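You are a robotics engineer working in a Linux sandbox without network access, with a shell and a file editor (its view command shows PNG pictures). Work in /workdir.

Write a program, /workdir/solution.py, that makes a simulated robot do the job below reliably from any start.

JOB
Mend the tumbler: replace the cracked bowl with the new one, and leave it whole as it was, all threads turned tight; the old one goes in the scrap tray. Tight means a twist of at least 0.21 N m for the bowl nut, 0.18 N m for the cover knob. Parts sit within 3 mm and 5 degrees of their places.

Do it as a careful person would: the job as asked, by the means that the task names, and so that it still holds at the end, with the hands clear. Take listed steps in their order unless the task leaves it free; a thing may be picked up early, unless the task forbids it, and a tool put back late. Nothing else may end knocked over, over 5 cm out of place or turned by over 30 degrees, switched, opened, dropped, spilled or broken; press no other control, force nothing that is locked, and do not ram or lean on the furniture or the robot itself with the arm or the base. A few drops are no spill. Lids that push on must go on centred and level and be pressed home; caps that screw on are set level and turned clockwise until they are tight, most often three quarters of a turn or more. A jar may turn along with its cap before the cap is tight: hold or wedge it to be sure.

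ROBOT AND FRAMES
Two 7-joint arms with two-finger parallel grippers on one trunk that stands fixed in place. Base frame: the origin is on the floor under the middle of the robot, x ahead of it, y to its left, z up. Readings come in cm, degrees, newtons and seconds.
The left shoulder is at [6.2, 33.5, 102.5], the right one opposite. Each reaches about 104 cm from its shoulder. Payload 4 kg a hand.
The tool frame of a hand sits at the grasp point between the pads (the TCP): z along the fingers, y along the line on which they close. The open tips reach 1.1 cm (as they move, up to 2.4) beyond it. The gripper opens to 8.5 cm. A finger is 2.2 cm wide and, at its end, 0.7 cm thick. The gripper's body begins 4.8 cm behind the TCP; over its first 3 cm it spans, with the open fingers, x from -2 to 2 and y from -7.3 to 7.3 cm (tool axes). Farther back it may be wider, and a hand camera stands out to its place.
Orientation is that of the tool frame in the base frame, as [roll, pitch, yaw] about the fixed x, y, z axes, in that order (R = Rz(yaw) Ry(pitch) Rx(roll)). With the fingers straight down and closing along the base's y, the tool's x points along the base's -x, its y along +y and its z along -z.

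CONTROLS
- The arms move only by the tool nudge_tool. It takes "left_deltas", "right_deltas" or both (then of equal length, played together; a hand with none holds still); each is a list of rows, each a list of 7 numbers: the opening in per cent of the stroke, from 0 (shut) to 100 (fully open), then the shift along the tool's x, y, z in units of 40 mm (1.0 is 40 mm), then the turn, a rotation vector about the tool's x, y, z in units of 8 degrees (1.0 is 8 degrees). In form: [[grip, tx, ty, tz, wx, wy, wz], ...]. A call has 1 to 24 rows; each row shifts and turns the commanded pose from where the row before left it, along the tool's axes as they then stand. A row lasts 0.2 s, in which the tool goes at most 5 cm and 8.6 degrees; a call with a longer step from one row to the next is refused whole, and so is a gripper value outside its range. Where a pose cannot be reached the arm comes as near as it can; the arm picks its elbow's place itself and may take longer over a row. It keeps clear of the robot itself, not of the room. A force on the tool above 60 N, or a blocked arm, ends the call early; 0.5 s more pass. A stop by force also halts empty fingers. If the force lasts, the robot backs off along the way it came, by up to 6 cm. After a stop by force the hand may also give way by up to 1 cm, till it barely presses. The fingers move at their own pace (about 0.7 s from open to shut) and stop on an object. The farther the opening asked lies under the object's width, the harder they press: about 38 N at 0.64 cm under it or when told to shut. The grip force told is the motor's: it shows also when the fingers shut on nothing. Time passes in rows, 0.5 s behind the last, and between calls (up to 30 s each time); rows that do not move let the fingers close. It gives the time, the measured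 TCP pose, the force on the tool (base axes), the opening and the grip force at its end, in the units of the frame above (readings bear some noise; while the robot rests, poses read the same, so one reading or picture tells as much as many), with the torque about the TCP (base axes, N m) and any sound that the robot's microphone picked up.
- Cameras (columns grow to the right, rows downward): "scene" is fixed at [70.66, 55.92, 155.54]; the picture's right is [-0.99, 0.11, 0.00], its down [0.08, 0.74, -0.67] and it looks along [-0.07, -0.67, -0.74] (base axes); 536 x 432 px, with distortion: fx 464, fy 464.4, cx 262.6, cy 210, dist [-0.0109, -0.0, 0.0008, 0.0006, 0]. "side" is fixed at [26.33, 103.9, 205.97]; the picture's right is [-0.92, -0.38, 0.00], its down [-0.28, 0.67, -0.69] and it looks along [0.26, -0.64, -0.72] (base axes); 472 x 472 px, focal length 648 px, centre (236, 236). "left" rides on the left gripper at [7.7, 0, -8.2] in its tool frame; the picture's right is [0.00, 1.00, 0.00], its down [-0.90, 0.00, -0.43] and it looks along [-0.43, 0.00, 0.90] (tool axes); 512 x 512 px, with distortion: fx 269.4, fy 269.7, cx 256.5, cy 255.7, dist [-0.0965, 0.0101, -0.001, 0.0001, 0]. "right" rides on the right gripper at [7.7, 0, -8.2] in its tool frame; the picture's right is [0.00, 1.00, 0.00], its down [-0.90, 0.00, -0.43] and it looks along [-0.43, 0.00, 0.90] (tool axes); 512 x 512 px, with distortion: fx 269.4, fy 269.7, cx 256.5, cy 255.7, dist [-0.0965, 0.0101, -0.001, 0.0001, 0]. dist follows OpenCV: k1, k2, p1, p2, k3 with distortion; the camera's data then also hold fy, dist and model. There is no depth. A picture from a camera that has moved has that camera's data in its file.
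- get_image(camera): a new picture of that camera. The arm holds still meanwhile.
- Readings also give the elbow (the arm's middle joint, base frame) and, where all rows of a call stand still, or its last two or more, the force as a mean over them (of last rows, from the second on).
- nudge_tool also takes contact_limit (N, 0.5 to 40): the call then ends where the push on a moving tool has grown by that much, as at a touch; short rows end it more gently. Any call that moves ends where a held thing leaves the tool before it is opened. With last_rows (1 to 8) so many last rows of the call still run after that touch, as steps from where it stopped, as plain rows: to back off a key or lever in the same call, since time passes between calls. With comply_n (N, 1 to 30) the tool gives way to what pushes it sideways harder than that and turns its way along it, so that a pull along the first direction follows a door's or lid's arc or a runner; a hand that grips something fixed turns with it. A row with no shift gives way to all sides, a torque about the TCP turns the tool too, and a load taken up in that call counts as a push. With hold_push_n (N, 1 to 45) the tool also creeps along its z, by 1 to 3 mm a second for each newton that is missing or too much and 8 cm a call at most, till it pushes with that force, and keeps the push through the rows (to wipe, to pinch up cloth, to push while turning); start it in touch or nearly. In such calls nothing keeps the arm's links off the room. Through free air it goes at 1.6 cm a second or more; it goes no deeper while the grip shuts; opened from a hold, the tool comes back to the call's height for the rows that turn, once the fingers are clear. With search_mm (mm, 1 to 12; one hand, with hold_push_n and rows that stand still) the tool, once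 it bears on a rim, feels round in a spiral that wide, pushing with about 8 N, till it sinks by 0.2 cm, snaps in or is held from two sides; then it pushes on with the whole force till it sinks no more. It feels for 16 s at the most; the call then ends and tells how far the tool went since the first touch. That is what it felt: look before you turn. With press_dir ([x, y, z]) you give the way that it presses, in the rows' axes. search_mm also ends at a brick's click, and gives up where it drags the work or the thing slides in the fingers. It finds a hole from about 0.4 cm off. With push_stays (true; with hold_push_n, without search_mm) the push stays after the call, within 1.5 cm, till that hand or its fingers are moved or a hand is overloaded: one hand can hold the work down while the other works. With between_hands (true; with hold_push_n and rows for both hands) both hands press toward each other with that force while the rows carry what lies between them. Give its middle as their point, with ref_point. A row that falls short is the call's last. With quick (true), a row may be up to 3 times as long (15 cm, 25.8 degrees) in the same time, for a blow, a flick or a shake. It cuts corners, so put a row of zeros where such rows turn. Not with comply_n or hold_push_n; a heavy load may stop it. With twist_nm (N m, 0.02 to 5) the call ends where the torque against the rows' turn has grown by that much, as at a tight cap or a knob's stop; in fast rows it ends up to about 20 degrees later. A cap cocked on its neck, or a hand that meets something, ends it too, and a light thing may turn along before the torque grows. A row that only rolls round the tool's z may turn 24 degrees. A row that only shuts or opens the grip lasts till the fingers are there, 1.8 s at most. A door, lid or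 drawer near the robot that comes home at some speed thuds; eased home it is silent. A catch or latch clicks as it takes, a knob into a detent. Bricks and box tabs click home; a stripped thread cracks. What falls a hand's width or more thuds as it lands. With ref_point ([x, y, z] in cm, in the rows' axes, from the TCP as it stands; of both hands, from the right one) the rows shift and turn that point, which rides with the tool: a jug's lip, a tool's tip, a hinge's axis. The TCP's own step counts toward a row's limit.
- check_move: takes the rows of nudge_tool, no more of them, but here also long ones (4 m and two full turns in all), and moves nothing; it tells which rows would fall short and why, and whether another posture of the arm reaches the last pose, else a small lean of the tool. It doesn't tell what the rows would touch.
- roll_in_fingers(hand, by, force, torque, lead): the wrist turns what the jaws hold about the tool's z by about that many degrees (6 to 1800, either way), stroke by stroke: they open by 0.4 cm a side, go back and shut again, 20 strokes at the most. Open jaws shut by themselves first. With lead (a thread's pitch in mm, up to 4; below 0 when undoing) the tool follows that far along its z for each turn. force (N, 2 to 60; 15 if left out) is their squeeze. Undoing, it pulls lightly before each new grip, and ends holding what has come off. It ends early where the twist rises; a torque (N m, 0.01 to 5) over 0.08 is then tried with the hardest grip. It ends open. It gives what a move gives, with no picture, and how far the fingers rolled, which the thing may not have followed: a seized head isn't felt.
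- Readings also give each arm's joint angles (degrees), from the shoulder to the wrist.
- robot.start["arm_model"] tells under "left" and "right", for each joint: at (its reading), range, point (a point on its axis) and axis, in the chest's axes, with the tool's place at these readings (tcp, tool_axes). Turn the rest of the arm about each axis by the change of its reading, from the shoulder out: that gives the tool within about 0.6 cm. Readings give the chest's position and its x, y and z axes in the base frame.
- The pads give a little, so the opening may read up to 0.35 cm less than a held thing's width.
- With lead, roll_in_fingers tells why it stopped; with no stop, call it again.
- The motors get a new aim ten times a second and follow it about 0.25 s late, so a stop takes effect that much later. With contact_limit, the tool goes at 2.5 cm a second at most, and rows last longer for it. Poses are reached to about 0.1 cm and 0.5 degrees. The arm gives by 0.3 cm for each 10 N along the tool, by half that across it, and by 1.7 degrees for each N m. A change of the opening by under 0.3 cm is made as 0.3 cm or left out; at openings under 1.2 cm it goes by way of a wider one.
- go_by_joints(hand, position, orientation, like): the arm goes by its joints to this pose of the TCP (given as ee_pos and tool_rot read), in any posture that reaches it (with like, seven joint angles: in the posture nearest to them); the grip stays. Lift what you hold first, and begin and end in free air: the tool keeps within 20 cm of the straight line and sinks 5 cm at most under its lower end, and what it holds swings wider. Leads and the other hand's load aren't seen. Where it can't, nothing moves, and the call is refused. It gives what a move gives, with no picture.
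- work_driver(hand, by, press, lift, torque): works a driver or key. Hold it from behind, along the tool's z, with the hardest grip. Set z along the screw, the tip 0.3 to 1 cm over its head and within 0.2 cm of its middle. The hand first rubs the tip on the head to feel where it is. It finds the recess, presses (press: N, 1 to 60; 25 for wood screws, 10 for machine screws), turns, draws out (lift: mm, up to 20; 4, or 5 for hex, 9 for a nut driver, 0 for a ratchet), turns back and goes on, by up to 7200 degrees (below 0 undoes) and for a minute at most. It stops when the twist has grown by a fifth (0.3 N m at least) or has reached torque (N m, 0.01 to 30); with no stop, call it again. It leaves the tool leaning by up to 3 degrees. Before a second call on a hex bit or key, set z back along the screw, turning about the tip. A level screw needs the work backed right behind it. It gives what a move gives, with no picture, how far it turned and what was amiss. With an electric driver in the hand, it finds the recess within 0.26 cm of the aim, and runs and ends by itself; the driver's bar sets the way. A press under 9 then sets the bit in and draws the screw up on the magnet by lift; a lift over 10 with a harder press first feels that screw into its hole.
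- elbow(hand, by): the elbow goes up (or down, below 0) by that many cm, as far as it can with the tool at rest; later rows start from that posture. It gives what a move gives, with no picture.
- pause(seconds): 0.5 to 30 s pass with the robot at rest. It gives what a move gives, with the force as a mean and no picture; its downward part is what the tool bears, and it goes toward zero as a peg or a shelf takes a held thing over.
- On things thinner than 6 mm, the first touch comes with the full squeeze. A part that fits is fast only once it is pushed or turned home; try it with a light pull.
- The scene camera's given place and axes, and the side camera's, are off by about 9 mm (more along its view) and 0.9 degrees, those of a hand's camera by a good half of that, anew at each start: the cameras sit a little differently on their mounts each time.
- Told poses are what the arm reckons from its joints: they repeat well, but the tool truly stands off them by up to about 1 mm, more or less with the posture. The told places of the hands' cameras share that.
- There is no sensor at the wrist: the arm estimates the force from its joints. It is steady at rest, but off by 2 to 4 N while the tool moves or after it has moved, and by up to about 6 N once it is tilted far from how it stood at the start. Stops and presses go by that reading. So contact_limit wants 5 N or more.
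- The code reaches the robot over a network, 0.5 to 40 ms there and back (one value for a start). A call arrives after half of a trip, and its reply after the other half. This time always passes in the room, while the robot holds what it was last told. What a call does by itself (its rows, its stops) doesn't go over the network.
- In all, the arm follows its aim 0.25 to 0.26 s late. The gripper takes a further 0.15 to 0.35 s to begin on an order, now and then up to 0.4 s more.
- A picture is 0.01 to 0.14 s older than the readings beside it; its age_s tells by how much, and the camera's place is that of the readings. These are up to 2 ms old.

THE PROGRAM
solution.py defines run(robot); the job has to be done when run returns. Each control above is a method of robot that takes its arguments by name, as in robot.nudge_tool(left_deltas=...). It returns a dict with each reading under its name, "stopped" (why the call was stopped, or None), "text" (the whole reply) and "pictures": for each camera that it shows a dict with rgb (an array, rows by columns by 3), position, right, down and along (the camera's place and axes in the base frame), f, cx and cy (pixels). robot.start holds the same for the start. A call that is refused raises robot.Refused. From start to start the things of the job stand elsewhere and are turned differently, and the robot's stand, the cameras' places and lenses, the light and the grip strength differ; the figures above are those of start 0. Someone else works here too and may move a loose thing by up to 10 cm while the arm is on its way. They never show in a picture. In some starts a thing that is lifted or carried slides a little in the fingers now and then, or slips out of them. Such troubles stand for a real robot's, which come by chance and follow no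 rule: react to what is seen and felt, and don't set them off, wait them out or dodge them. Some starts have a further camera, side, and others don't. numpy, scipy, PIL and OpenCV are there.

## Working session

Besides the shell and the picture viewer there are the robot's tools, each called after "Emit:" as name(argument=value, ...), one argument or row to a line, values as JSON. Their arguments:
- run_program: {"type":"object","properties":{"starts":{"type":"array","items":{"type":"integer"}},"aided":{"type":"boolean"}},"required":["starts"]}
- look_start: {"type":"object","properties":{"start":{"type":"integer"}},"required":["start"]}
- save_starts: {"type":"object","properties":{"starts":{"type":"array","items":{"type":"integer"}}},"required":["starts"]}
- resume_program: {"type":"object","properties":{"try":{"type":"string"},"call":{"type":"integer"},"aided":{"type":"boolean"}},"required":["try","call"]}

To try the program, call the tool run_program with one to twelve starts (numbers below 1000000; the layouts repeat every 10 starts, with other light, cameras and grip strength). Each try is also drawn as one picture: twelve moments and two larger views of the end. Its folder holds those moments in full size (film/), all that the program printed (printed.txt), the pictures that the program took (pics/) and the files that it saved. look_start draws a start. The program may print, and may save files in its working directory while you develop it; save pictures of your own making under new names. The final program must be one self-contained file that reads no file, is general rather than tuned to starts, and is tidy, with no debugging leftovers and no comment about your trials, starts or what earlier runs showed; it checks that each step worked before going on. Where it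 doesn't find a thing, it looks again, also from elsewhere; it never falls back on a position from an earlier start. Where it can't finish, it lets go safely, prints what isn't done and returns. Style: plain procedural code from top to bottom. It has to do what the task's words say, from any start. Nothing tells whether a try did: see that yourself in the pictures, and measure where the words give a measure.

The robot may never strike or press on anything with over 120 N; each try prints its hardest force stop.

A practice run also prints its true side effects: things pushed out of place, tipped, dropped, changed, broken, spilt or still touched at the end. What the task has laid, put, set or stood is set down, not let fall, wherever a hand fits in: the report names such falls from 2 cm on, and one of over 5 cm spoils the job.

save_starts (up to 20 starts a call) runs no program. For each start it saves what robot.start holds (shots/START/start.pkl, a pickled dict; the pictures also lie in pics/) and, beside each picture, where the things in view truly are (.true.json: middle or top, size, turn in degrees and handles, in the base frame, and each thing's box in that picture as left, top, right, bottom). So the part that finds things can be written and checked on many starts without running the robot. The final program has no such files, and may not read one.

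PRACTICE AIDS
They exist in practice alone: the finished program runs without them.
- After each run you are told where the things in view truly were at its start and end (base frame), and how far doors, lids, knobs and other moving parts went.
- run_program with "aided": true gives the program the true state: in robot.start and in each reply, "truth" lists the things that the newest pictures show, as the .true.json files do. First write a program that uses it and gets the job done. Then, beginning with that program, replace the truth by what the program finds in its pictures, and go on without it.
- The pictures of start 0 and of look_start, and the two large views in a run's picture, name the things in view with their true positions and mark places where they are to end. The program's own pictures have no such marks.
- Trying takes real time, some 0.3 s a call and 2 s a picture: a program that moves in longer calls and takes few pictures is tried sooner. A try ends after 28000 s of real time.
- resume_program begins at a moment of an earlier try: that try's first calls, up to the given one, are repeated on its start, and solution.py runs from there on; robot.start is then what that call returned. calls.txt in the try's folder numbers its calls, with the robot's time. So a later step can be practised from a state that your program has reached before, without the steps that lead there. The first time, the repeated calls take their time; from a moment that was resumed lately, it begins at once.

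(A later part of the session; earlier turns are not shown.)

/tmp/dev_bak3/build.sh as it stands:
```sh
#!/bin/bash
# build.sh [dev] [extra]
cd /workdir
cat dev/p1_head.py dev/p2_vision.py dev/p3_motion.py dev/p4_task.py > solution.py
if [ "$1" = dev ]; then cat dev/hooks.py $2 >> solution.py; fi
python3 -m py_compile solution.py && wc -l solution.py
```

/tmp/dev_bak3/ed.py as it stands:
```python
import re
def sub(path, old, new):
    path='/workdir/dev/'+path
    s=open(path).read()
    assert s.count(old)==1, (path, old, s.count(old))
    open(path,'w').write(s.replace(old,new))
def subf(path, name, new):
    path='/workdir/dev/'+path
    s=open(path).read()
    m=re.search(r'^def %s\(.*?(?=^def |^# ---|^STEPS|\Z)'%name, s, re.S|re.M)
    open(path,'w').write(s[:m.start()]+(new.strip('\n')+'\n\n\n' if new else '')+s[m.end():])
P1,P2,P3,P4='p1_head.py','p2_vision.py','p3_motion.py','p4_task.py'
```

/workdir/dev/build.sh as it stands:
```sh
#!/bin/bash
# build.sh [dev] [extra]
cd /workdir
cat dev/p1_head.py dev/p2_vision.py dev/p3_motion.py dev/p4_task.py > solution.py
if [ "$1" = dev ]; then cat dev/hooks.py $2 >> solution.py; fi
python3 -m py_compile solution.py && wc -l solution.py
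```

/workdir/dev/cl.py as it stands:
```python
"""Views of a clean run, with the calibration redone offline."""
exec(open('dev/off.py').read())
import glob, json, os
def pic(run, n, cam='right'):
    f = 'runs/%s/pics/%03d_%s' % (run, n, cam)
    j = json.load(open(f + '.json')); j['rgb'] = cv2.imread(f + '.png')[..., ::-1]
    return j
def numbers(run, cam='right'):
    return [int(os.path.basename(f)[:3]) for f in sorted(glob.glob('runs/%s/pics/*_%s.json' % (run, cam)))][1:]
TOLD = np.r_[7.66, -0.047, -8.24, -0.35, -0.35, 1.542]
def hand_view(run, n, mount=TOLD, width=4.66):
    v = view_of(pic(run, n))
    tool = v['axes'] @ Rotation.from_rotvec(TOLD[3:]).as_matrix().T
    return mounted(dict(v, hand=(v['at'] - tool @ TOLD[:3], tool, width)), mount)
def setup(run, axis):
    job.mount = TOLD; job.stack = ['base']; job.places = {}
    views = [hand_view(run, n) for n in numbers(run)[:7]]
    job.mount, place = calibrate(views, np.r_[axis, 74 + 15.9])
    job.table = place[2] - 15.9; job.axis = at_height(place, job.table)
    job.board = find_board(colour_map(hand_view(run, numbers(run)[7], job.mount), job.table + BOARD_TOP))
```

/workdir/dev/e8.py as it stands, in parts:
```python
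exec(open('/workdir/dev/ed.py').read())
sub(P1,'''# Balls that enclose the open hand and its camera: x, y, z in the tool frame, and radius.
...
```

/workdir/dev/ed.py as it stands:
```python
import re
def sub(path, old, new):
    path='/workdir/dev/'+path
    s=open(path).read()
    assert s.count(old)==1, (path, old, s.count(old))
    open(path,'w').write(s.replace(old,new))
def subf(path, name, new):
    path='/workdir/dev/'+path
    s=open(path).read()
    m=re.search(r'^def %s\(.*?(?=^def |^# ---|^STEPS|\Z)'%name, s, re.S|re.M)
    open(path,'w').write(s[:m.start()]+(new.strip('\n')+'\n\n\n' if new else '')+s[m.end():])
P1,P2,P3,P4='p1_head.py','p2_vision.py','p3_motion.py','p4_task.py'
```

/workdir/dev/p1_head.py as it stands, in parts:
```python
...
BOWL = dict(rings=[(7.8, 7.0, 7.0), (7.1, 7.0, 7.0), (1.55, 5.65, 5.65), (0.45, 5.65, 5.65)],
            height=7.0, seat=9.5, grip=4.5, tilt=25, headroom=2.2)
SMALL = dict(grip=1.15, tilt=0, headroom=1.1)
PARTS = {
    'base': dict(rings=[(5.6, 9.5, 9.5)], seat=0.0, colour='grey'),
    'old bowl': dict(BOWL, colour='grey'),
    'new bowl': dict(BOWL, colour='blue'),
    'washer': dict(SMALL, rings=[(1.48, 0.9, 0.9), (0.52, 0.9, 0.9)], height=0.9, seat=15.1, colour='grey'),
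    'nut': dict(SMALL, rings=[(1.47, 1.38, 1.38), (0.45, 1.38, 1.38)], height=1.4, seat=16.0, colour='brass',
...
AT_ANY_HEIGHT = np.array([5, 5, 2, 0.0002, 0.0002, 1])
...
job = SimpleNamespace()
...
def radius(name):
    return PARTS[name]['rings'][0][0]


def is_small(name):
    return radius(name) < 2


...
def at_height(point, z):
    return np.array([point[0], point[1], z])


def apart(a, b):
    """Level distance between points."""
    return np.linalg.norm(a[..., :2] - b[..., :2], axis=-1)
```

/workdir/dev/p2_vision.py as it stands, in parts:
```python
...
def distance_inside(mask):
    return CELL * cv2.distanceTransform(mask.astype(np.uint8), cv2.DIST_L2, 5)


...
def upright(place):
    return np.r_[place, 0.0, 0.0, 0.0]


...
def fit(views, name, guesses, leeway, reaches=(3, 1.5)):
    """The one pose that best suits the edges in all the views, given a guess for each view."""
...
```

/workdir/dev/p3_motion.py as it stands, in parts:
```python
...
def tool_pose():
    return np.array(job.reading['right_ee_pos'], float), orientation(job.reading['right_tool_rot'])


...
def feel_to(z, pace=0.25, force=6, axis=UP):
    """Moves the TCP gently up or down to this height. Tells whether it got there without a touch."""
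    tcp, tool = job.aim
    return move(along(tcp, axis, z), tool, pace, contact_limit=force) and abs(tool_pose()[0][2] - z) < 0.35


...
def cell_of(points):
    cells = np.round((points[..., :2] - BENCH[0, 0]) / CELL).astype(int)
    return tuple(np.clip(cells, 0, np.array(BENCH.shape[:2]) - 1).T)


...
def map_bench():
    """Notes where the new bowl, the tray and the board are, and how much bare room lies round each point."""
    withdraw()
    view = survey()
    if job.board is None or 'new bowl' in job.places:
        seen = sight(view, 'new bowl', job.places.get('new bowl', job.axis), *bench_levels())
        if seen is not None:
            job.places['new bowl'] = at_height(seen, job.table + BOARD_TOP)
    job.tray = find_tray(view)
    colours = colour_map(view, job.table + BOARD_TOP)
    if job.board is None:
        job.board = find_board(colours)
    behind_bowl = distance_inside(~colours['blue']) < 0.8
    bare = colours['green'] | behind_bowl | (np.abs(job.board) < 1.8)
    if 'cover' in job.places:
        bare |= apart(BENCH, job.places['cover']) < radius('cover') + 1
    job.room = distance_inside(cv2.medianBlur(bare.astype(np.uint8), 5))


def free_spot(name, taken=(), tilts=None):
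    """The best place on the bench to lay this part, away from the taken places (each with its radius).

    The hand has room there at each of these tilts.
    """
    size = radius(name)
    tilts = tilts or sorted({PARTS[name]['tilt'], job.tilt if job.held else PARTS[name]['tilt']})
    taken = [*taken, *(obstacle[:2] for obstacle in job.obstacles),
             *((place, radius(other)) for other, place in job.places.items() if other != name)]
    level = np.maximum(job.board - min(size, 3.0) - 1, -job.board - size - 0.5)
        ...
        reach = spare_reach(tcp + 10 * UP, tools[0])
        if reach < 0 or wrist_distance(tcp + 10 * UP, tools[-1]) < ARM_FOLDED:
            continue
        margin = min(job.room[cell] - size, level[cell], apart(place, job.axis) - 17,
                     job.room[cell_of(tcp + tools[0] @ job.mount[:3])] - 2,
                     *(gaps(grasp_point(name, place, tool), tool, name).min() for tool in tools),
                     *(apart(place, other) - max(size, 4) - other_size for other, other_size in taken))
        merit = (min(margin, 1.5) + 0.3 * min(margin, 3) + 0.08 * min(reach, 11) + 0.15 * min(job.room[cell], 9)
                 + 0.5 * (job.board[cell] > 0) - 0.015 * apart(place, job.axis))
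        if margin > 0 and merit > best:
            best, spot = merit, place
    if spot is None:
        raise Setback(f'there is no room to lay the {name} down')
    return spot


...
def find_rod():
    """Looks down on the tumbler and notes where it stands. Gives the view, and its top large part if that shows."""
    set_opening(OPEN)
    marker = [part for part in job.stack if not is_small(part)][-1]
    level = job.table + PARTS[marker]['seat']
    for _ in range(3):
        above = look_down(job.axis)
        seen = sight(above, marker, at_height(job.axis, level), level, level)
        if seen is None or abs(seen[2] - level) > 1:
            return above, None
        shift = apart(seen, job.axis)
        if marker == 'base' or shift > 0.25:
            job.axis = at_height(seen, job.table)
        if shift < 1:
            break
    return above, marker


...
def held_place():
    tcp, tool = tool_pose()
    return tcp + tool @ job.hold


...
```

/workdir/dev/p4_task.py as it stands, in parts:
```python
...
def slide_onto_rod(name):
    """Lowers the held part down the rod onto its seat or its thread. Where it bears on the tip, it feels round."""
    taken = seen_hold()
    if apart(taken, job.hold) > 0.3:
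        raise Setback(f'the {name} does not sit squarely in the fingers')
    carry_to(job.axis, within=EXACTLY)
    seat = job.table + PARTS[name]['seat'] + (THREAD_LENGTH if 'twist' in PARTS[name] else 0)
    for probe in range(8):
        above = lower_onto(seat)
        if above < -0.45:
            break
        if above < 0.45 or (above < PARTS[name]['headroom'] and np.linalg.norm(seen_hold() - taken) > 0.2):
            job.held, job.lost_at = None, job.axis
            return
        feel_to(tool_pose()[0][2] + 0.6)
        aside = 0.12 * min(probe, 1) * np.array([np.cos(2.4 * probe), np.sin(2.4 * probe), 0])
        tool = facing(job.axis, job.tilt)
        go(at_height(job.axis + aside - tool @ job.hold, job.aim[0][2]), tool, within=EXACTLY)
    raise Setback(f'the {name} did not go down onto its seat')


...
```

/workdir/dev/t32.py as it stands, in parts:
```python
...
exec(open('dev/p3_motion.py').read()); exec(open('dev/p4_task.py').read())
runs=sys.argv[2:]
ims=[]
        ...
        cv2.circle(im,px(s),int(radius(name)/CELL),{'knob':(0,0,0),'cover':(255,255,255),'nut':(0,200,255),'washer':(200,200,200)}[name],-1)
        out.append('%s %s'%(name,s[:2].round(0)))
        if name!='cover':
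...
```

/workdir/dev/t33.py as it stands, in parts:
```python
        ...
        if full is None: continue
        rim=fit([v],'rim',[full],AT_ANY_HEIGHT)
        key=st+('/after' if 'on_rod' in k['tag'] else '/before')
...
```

View /workdir/v/a.png

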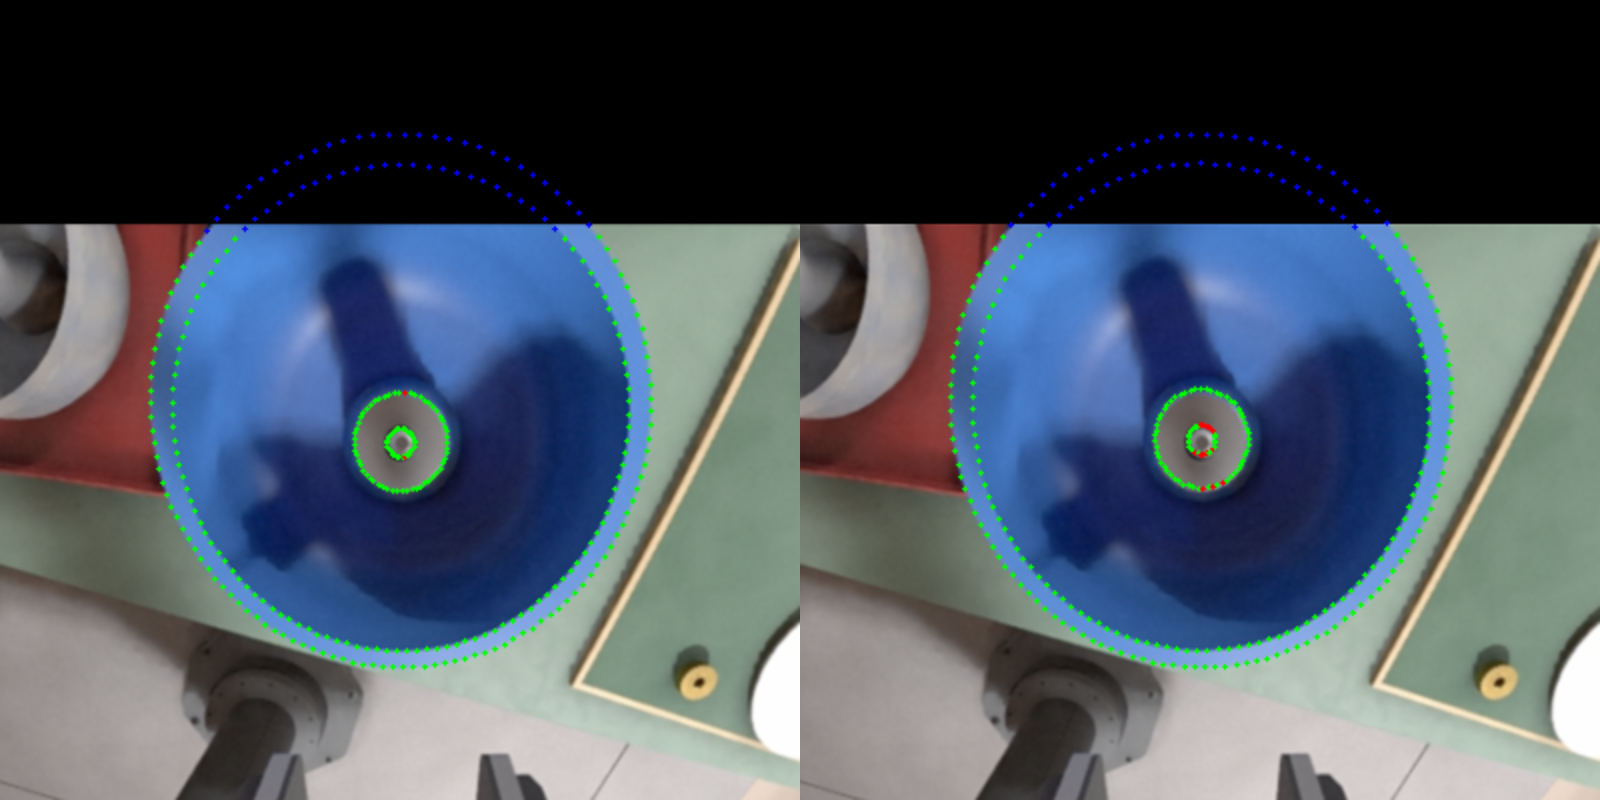

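```bash
cd /workdir && grep -n "def feel_to\|def find_rod\|def slide_onto_rod\|def free_spot\|def map_bench\|hub of the nut" dev/p*.py && cat > /tmp/ed1.py <<'EOF'
exec(open('/workdir/dev/ed.py').read())
def anysub(old,new):
    hits=[p for p in (P1,P2,P3,P4) if old in open('/workdir/dev/'+p).read()]
    assert len(hits)==1,(old,hits); sub(hits[0],old,new)
anysub("abs(tool_pose()[0][2] - z) < 0.35","abs(tool_pose()[0][2] - z) < 0.7")
anysub("""    'washer': dict(SMALL,""","""    'rim of a bowl': dict(rings=BOWL['rings'][:2]),
    'washer': dict(SMALL,""")
anysub("""            return above, None
        shift = apart(seen, job.axis)
""","""            return above, None
        if 'bowl' in marker:
            seen = fit([above], 'rim of a bowl', [upright(seen[:3])], AT_ANY_HEIGHT, reaches=(5, 3, 1.5))
        shift = apart(seen, job.axis)
""")
anysub("""    for probe in range(8):
""","""    for probe in range(11):
""")
anysub("""            job.held, job.lost_at = None, job.axis
            return
""","""            if probe > 1 and 'twist' in PARTS[name]:
                job.axis = at_height(held_place(), job.table)
            job.held, job.lost_at = None, job.axis
            return
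""")
anysub("aside = 0.12 * min(probe, 1) * np.array","aside = 0.1 * np.sqrt(probe) * np.array")
anysub("""    job.room = distance_inside(cv2.medianBlur(bare.astype(np.uint8), 5))
""","""    job.room = distance_inside(cv2.medianBlur(bare.astype(np.uint8), 5))
    outer = cv2.convexHull(cv2.findNonZero((job.room > 2).astype(np.uint8)))
    job.inland = 2 + distance_inside(cv2.fillConvexPoly(np.zeros(bare.shape, np.uint8), outer, 1))
""")
anysub('''"""Notes where the new bowl, the tray and the board are, and how much bare room lies round each point."""''',
'''"""Notes where the new bowl, the tray and the board are, and each point's bare room and distance from the edge."""''')
anysub("""def free_spot(name, taken=(), tilts=None):
""",'''def hazard(name, place):
    """How easily a small part that slips on its way here would leave the bench: by its edge, or off the cover."""
    way = np.linspace(place, job.axis, 30)
    over_cover = name != 'knob' and 'cover' in job.places and apart(way, job.places['cover']).min() < radius('cover')
    return is_small(name) * (W_EDGE * max(14 - job.inland[cell_of(place)], 0) ** 2 + W_COVER * over_cover)


def free_spot(name, taken=(), tilts=None):
''')
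anysub("- 0.015 * apart(place, job.axis))","- 0.015 * apart(place, job.axis) - hazard(name, place))")
EOF
python3 /tmp/ed1.py && sed -i "s/^runs=sys.argv\[2:\]/runs=sys.argv[2:]; W_EDGE,W_COVER=map(float,os.environ.get('W','0,0').split(','))/" dev/t32.py && sed -i "s/out.append('%s %s'%(name,s\[:2\].round(0)))/out.append('%s %s e%.0f r%.0f'%(name,s[:2].round(0).astype(int),job.inland[cell_of(s)],spare_reach(s+12.5*UP,facing(s))))/" dev/t32.py && R=$(ls runs | grep ^024_); W=0,0 python3 dev/t32.py v/b.png $R & sleep 1; cd /workdir; R=$(ls runs | grep ^024_); W=0.012,0.8 python3 dev/t32.py v/a.png $R > /tmp/o2; wait; echo; cat /tmp/o2
```

```text
dev/p1_head.py:63:    'hub of the nut': dict(rings=[(0.45, 1.38, 1.38)]),
dev/p2_vision.py:336:    return fit(views, 'hub of the nut', [pose] * len(views), AT_ANY_HEIGHT)[2] > pose[2] + 0.08
dev/p3_motion.py:91:def feel_to(z, pace=0.25, force=6, axis=UP):
dev/p3_motion.py:275:def map_bench():
dev/p3_motion.py:294:def free_spot(name, taken=(), tilts=None):
dev/p3_motion.py:381:def find_rod():
dev/p4_task.py:197:def slide_onto_rod(name):
024_start1063 [ 70. -11.] knob [ 72 -47] e24 r3 cover [ 76 -31] e28 r1 nut [ 59 -60] e11 r12 washer [ 54 -67] e6 r12
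024_start10952 [ 66. -15.] knob [ 61 -34] e9 r15 cover [ 63 -53] e11 r10 nut [ 61 -67] e9 r7 washer [ 60 -41] e8 r16
024_start21064 [62. -7.] knob [ 73 -30] e25 r4 cover [ 72 -45] e24 r4 nut [ 59 -49] e11 r15 washer [ 59 -60] e11 r12
024_start2174 [62. -7.] knob [ 73 -29] e25 r4 cover [ 72 -45] e24 r4 nut [ 59 -48] e11 r15 washer [ 59 -60] e11 r12
024_start32177 [62. -4.] knob [ 57 -25] e9 r18 cover [ 72 -26] e24 r4 nut [ 57 -58] e9 r14 washer [ 67 -58] e9 r5
024_start3285 [ 68. -18.] knob [56 -4] e4 r13 cover [ 71 -40] e19 r5 nut [ 60 -73] e8 r4 washer [55  3] e3 r10
024_start4396 [ 68. -16.] knob [ 62 -69] e10 r5 cover [ 80 -40] e28 r-3 nut [ 56 -30] e4 r20 washer [ 56 -73] e4 r7
024_start5407 [61. -4.] knob [ 56 -25] e8 r19 cover [ 71 -26] e23 r5 nut [ 56 -58] e8 r15 washer [ 76 -39] e27 r1
024_start6518 [ 69. -13.] knob [ 62 -69] e10 r5 cover [ 65 -53] e13 r9 nut [ 61 -40] e9 r15 washer [ 56 -26] e4 r20
024_start7629 [ 68. -16.] knob [ 62 -69] e10 r5 cover [ 72 -35] e20 r5 nut [ 60 -32] e8 r16 washer [56  9] e4 r5
024_start8730 [ 68. -14.] knob [ 74 -46] e27 r2 cover [ 60 -53] e13 r13 nut [ 56 -67] e8 r11 washer [ 52 -25] e5 r24
024_start9841 [ 70. -12.] knob [ 74 -51] e25 r1 cover [ 69 -36] e21 r8 nut [ 56 -33] e8 r20 washer [ 55 -24] e7 r21

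024_start1063 [ 70. -11.] knob [ 72 -47] e24 r3 cover [ 76 -31] e28 r1 nut [ 60 -60] e12 r11 washer [ 55 -67] e7 r11
024_start10952 [ 66. -15.] knob [ 61 -34] e9 r15 cover [ 63 -53] e11 r10 nut [ 62 -67] e9 r6 washer [ 60 -41] e8 r16
024_start21064 [62. -7.] knob [ 73 -30] e25 r4 cover [ 72 -45] e24 r4 nut [ 59 -49] e11 r15 washer [ 59 -60] e11 r12
024_start2174 [62. -7.] knob [ 73 -29] e25 r4 cover [ 72 -45] e24 r4 nut [ 59 -48] e11 r15 washer [ 60 -59] e12 r11
024_start32177 [62. -4.] knob [ 57 -25] e9 r18 cover [ 72 -26] e24 r4 nut [ 57 -58] e9 r14 washer [ 67 -58] e9 r5
024_start3285 [ 68. -18.] knob [ 61 -73] e8 r3 cover [ 71 -40] e19 r5 nut [ 60 -45] e8 r15 washer [56 -4] e4 r13
024_start4396 [ 68. -16.] knob [ 64 -69] e12 r3 cover [ 80 -40] e28 r-3 nut [ 71 -59] e19 r1 washer [ 57 -30] e5 r19
024_start5407 [61. -4.] knob [ 56 -25] e8 r19 cover [ 71 -26] e23 r5 nut [ 56 -58] e8 r15 washer [ 65 -58] e8 r7
024_start6518 [ 69. -13.] knob [ 64 -69] e12 r3 cover [ 65 -53] e13 r9 nut [ 61 -40] e9 r15 washer [ 61 -34] e9 r15
024_start7629 [ 68. -16.] knob [ 64 -69] e12 r3 cover [ 72 -35] e20 r5 nut [ 60 -32] e8 r16 washer [ 60 -39] e8 r16
024_start8730 [ 68. -14.] knob [ 74 -46] e27 r2 cover [ 60 -53] e13 r13 nut [ 69 -65] e11 r1 washer [ 76 -39] e29 r1
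024_start9841 [ 70. -12.] knob [ 74 -51] e25 r1 cover [ 69 -36] e21 r8 nut [ 56 -33] e8 r20 washer [ 55 -24] e7 r21
```

View /workdir/v/a.png

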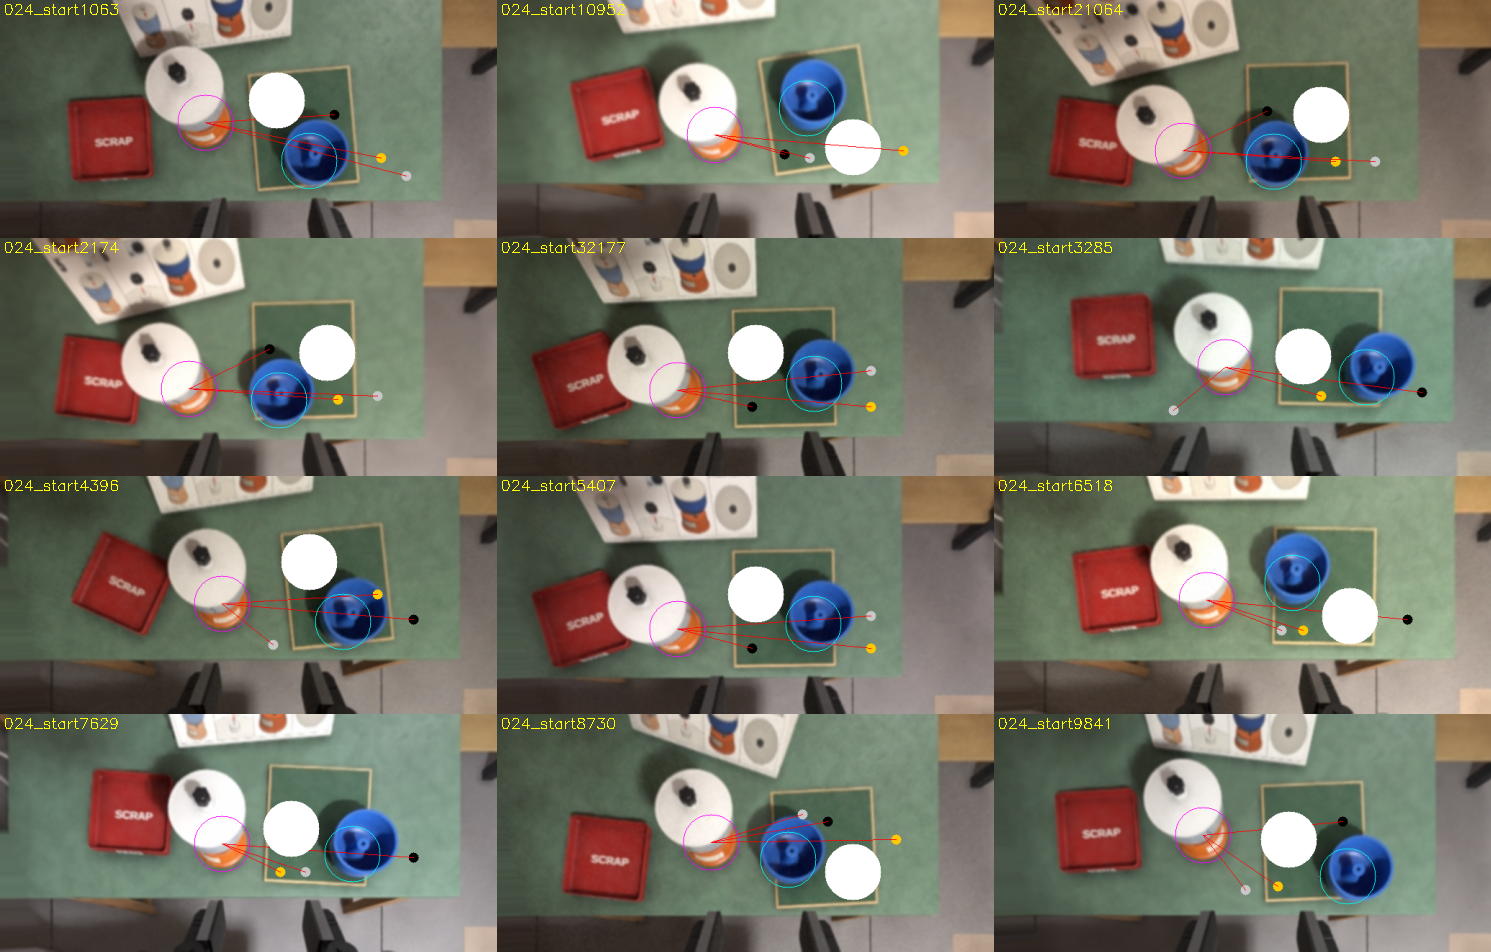

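```bash
cd /workdir && cat > /tmp/ed2.py <<'EOF'
exec(open('/workdir/dev/ed.py').read())
sub(P3,"(W_EDGE * max(14 - job.inland[cell_of(place)], 0) ** 2 + W_COVER * over_cover)","(0.012 * max(14 - job.inland[cell_of(place)], 0) ** 2 + 0.8 * over_cover)")
sub(P3,'''"""Notes where the new bowl, the tray and the board are, and each point's bare room and distance from the edge."""''',
'''"""Notes where the new bowl, the tray and the board are, and how far each point is from things and the edge."""''')
EOF
python3 /tmp/ed2.py && sed -i "s/out.append('%s %s e%.0f r%.0f'%(name,s\[:2\].round(0).astype(int),/out.append('%s g%.1f %s e%.0f r%.0f'%(name,gaps(grasp_point(name,s,facing(s,PARTS[name]['tilt'])),facing(s,PARTS[name]['tilt']),name).min(),s[:2].round(0).astype(int),/" dev/t32.py && (python3 dev/t32.py v/a.png $(ls runs | grep ^025_) > /tmp/o1 & python3 dev/t32.py v/b.png $(ls runs | grep ^028_start | head -12) > /tmp/o2 & python3 dev/t32.py v/c.png $(ls runs | grep ^024_) > /tmp/o3; wait); cat /tmp/o1 /tmp/o2 /tmp/o3 | awk '{print substr($1,length($1)), $0}' | sort | cut -c3-; sed -i "s/rim=fit(\[v\],'rim',\[full\],AT_ANY_HEIGHT)/rim=fit([v],'rim of a bowl',[upright(full[:3])],AT_ANY_HEIGHT,reaches=(5,3,1.5))/" dev/t33.py; python3 dev/t33.py | grep "^rim\|^full "
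```

```text
024_start8730 [ 68. -14.] knob g3.5 [ 74 -46] e27 r2 cover g4.6 [ 60 -53] e13 r13 nut g2.9 [ 69 -65] e11 r1 washer g2.0 [ 76 -39] e29 r1
025_start40110 [ 68. -14.] knob g3.5 [ 74 -46] e27 r2 cover g4.6 [ 60 -53] e13 r13 nut g2.9 [ 69 -65] e11 r1 washer g2.0 [ 76 -39] e29 r1
028_start700310 [ 68. -14.] knob g3.4 [ 74 -46] e27 r2 cover g4.7 [ 59 -53] e11 r14 nut g2.6 [ 73 -54] e23 r1 washer g3.5 [ 67 -66] e11 r2
024_start9841 [ 70. -12.] knob g4.2 [ 74 -51] e25 r1 cover g5.9 [ 69 -36] e21 r8 nut g3.8 [ 56 -33] e8 r20 washer g1.5 [ 55 -24] e7 r21
025_start51221 [ 70. -12.] knob g4.1 [ 74 -51] e26 r1 cover g5.8 [ 69 -36] e21 r8 nut g3.8 [ 56 -33] e8 r20 washer g1.5 [ 55 -24] e7 r21
028_start711421 [ 70. -12.] knob g4.2 [ 74 -51] e26 r1 cover g5.9 [ 69 -36] e21 r8 nut g3.8 [ 56 -33] e8 r20 washer g1.6 [ 55 -24] e8 r21
024_start10952 [ 66. -15.] knob g1.3 [ 61 -34] e9 r15 cover g3.9 [ 63 -53] e11 r10 nut g2.7 [ 62 -67] e9 r6 washer g0.9 [ 60 -41] e8 r16
025_start62332 [ 66. -15.] knob g1.3 [ 61 -34] e9 r15 cover g4.0 [ 63 -53] e11 r10 nut g2.7 [ 62 -67] e9 r6 washer g1.0 [ 60 -41] e8 r16
028_start722532 [ 66. -15.] knob g1.3 [ 61 -34] e9 r15 cover g3.9 [ 63 -53] e11 r10 nut g2.7 [ 62 -67] e9 r6 washer g0.9 [ 60 -41] e8 r16
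024_start1063 [ 70. -11.] knob g3.8 [ 72 -47] e24 r3 cover g5.7 [ 76 -31] e28 r1 nut g3.5 [ 60 -60] e12 r11 washer g3.1 [ 55 -67] e7 r11
025_start73443 [ 70. -11.] knob g3.8 [ 72 -47] e24 r3 cover g5.8 [ 76 -31] e28 r1 nut g3.5 [ 60 -60] e12 r11 washer g3.5 [ 56 -68] e8 r10
028_start733643 [ 70. -11.] knob g3.8 [ 72 -47] e24 r3 cover g5.7 [ 76 -31] e28 r1 nut g3.5 [ 60 -60] e12 r11 washer g3.1 [ 55 -67] e7 r11
024_start21064 [62. -7.] knob g3.5 [ 73 -30] e25 r4 cover g6.5 [ 72 -45] e24 r4 nut g3.2 [ 59 -49] e11 r15 washer g3.7 [ 59 -60] e11 r12
024_start2174 [62. -7.] knob g3.6 [ 73 -29] e25 r4 cover g6.6 [ 72 -45] e24 r4 nut g2.3 [ 59 -48] e11 r15 washer g2.9 [ 60 -59] e12 r11
025_start84554 [62. -6.] knob g3.6 [ 73 -29] e25 r4 cover g6.5 [ 72 -45] e24 r4 nut g2.9 [ 60 -59] e12 r11 washer g2.4 [ 59 -48] e11 r15
028_start744754 [62. -7.] knob g3.6 [ 73 -29] e26 r4 cover g6.6 [ 72 -45] e25 r4 nut g2.3 [ 58 -48] e11 r16 washer g3.7 [ 59 -60] e11 r12
024_start3285 [ 68. -18.] knob g2.1 [ 61 -73] e8 r3 cover g4.9 [ 71 -40] e19 r5 nut g0.6 [ 60 -45] e8 r15 washer g3.9 [56 -4] e4 r13
025_start540115 [ 68. -18.] knob g2.1 [ 61 -73] e8 r3 cover g4.4 [ 69 -40] e17 r7 nut g4.0 [56 -4] e4 r13 washer g2.2 [55  3] e3 r10
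025_start95665 [ 68. -18.] knob g2.2 [ 61 -73] e8 r3 cover g5.2 [ 65 -39] e13 r11 nut g0.9 [ 75 -47] e23 r1 washer g3.9 [56 -4] e4 r13
028_start755865 [ 68. -18.] knob g2.1 [ 61 -73] e8 r3 cover g5.2 [ 65 -39] e13 r11 nut g0.9 [ 75 -47] e23 r1 washer g3.9 [56 -4] e4 r13
028_start821425 [ 68. -18.] knob g2.0 [ 62 -73] e8 r2 cover g4.4 [ 69 -40] e17 r7 nut g3.3 [56 -5] e4 r13 washer g2.2 [55  2] e3 r10
024_start4396 [ 68. -16.] knob g3.2 [ 64 -69] e12 r3 cover g7.1 [ 80 -40] e28 r-3 nut g1.2 [ 71 -59] e19 r1 washer g1.3 [ 57 -30] e5 r19
025_start106776 [ 68. -16.] knob g3.1 [ 64 -69] e12 r3 cover g5.7 [ 78 -39] e26 r-1 nut g1.1 [ 71 -59] e19 r1 washer g1.3 [ 57 -30] e5 r19
028_start766976 [ 68. -16.] knob g3.1 [ 63 -69] e11 r4 cover g6.3 [ 79 -40] e27 r-2 nut g1.3 [ 71 -59] e19 r1 washer g1.3 [ 57 -30] e5 r19
028_start810316 [ 68. -16.] knob g2.9 [ 63 -69] e11 r4 cover g6.2 [ 79 -40] e27 r-2 nut g1.9 [ 72 -59] e20 r0 washer g1.6 [ 56 -30] e4 r20
024_start32177 [62. -4.] knob g4.1 [ 57 -25] e9 r18 cover g5.1 [ 72 -26] e24 r4 nut g2.7 [ 57 -58] e9 r14 washer g3.1 [ 67 -58] e9 r5
024_start5407 [61. -4.] knob g4.3 [ 56 -25] e8 r19 cover g4.8 [ 71 -26] e23 r5 nut g2.9 [ 56 -58] e8 r15 washer g2.6 [ 65 -58] e8 r7
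025_start217887 [62. -4.] knob g4.5 [ 56 -25] e8 r19 cover g4.8 [ 71 -26] e23 r5 nut g2.6 [ 57 -58] e8 r14 washer g2.5 [ 65 -58] e9 r7
028_start777087 [61. -4.] knob g4.2 [ 56 -25] e9 r20 cover g4.8 [ 71 -26] e24 r5 nut g3.0 [ 56 -58] e8 r15 washer g2.7 [ 65 -58] e8 r7
024_start6518 [ 69. -13.] knob g5.8 [ 64 -69] e12 r3 cover g5.3 [ 65 -53] e13 r9 nut g1.0 [ 61 -40] e9 r15 washer g0.6 [ 61 -34] e9 r15
025_start328998 [ 69. -13.] knob g5.1 [ 64 -68] e12 r4 cover g5.3 [ 64 -52] e12 r10 nut g0.8 [ 61 -39] e9 r15 washer g1.4 [ 56 -26] e4 r20
028_start788198 [ 69. -13.] knob g5.3 [ 63 -68] e11 r4 cover g5.3 [ 64 -52] e12 r10 nut g0.7 [ 61 -34] e9 r15 washer g0.6 [ 61 -40] e9 r15
024_start7629 [ 68. -16.] knob g3.4 [ 64 -69] e12 r3 cover g4.7 [ 72 -35] e20 r5 nut g3.0 [ 60 -32] e8 r16 washer g0.5 [ 60 -39] e8 r16
025_start439009 [ 68. -16.] knob g3.5 [ 63 -69] e11 r4 cover g5.0 [ 73 -35] e21 r4 nut g1.1 [ 60 -38] e8 r16 washer g0.8 [ 61 -32] e9 r15
025_start651229 [ 68. -16.] knob g2.1 [ 76 -42] e24 r0 cover g4.6 [ 63 -34] e11 r13 nut g4.1 [ 76 -32] e24 r1 washer g3.6 [ 64 -69] e12 r3
028_start799209 [ 68. -16.] knob g3.3 [ 64 -69] e12 r3 cover g4.3 [ 70 -35] e18 r7 nut g0.5 [ 59 -40] e7 r17 washer g11.9 [56  8] e4 r6
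full cover/before            n= 16 mean [0.06 0.02]  median 0.09 p90 0.12 max [0.12 0.12 0.13 0.15]
full new bowl/after          n= 16 mean [0.05 0.03]  median 0.11 p90 0.14 max [0.12 0.13 0.15 0.16]
full nut/after               n= 17 mean [0.05 0.03]  median 0.11 p90 0.13 max [0.13 0.13 0.13 0.14]
full nut/before              n= 17 mean [0.06 0.02]  median 0.12 p90 0.21 max [0.2  0.21 0.21 0.24]
full washer/after            n= 18 mean [0.05 0.03]  median 0.12 p90 0.22 max [0.2  0.22 0.22 0.24]
full washer/before           n= 18 mean [0.04 0.02]  median 0.11 p90 0.15 max [0.14 0.14 0.16 0.2 ]
rim  cover/before            n= 16 mean [0.06 0.02]  median 0.09 p90 0.12 max [0.12 0.12 0.12 0.15]
rim  new bowl/after          n= 16 mean [0.05 0.03]  median 0.11 p90 0.14 max [0.12 0.13 0.15 0.15]
rim  nut/after               n= 17 mean [0.05 0.03]  median 0.11 p90 0.13 max [0.12 0.13 0.13 0.14]
rim  nut/before              n= 17 mean [0.05 0.01]  median 0.10 p90 0.14 max [0.13 0.14 0.14 0.21]
rim  washer/after            n= 18 mean [0.04 0.02]  median 0.11 p90 0.13 max [0.12 0.12 0.14 0.16]
rim  washer/before           n= 18 mean [0.04 0.03]  median 0.11 p90 0.15 max [0.14 0.15 0.16 0.2 ]
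```

```bash
cd /workdir && dev/build.sh && awk 'length>120' solution.py; cp solution.py dev/clean_033.py; diff dev/clean_025.py solution.py; python3 -m pyflakes solution.py 2>&1 | head
```

```text
1303 solution.py
59a60
>     'rim of a bowl': dict(rings=BOWL['rings'][:2]),
570c571
<     return move(along(tcp, axis, z), tool, pace, contact_limit=force) and abs(tool_pose()[0][2] - z) < 0.35
---
>     return move(along(tcp, axis, z), tool, pace, contact_limit=force) and abs(tool_pose()[0][2] - z) < 0.7
752c753
<     """Notes where the new bowl, the tray and the board are, and how much bare room lies round each point."""
---
>     """Notes where the new bowl, the tray and the board are, and how far each point is from things and the edge."""
767a769,777
>     outer = cv2.convexHull(cv2.findNonZero((job.room > 2).astype(np.uint8)))
>     job.inland = 2 + distance_inside(cv2.fillConvexPoly(np.zeros(bare.shape, np.uint8), outer, 1))
> 
> 
> def hazard(name, place):
>     """How easily a small part that slips on its way here would leave the bench: by its edge, or off the cover."""
>     way = np.linspace(place, job.axis, 30)
>     over_cover = name != 'knob' and 'cover' in job.places and apart(way, job.places['cover']).min() < radius('cover')
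>     return is_small(name) * (0.012 * max(14 - job.inland[cell_of(place)], 0) ** 2 + 0.8 * over_cover)
793c803
<                  + 0.5 * (job.board[cell] > 0) - 0.015 * apart(place, job.axis))
---
>                  + 0.5 * (job.board[cell] > 0) - 0.015 * apart(place, job.axis) - hazard(name, place))
866a877,878
>         if 'bowl' in marker:
>             seen = fit([above], 'rim of a bowl', [upright(seen[:3])], AT_ANY_HEIGHT, reaches=(5, 3, 1.5))
1190c1202
<     for probe in range(8):
---
>     for probe in range(11):
1194a1207,1208
>             if probe > 1 and 'twist' in PARTS[name]:
>                 job.axis = at_height(held_place(), job.table)
1198c1212
<         aside = 0.12 * min(probe, 1) * np.array([np.cos(2.4 * probe), np.sin(2.4 * probe), 0])
---
>         aside = 0.1 * np.sqrt(probe) * np.array([np.cos(2.4 * probe), np.sin(2.4 * probe), 0])
python3.13: No module named pyflakes
```

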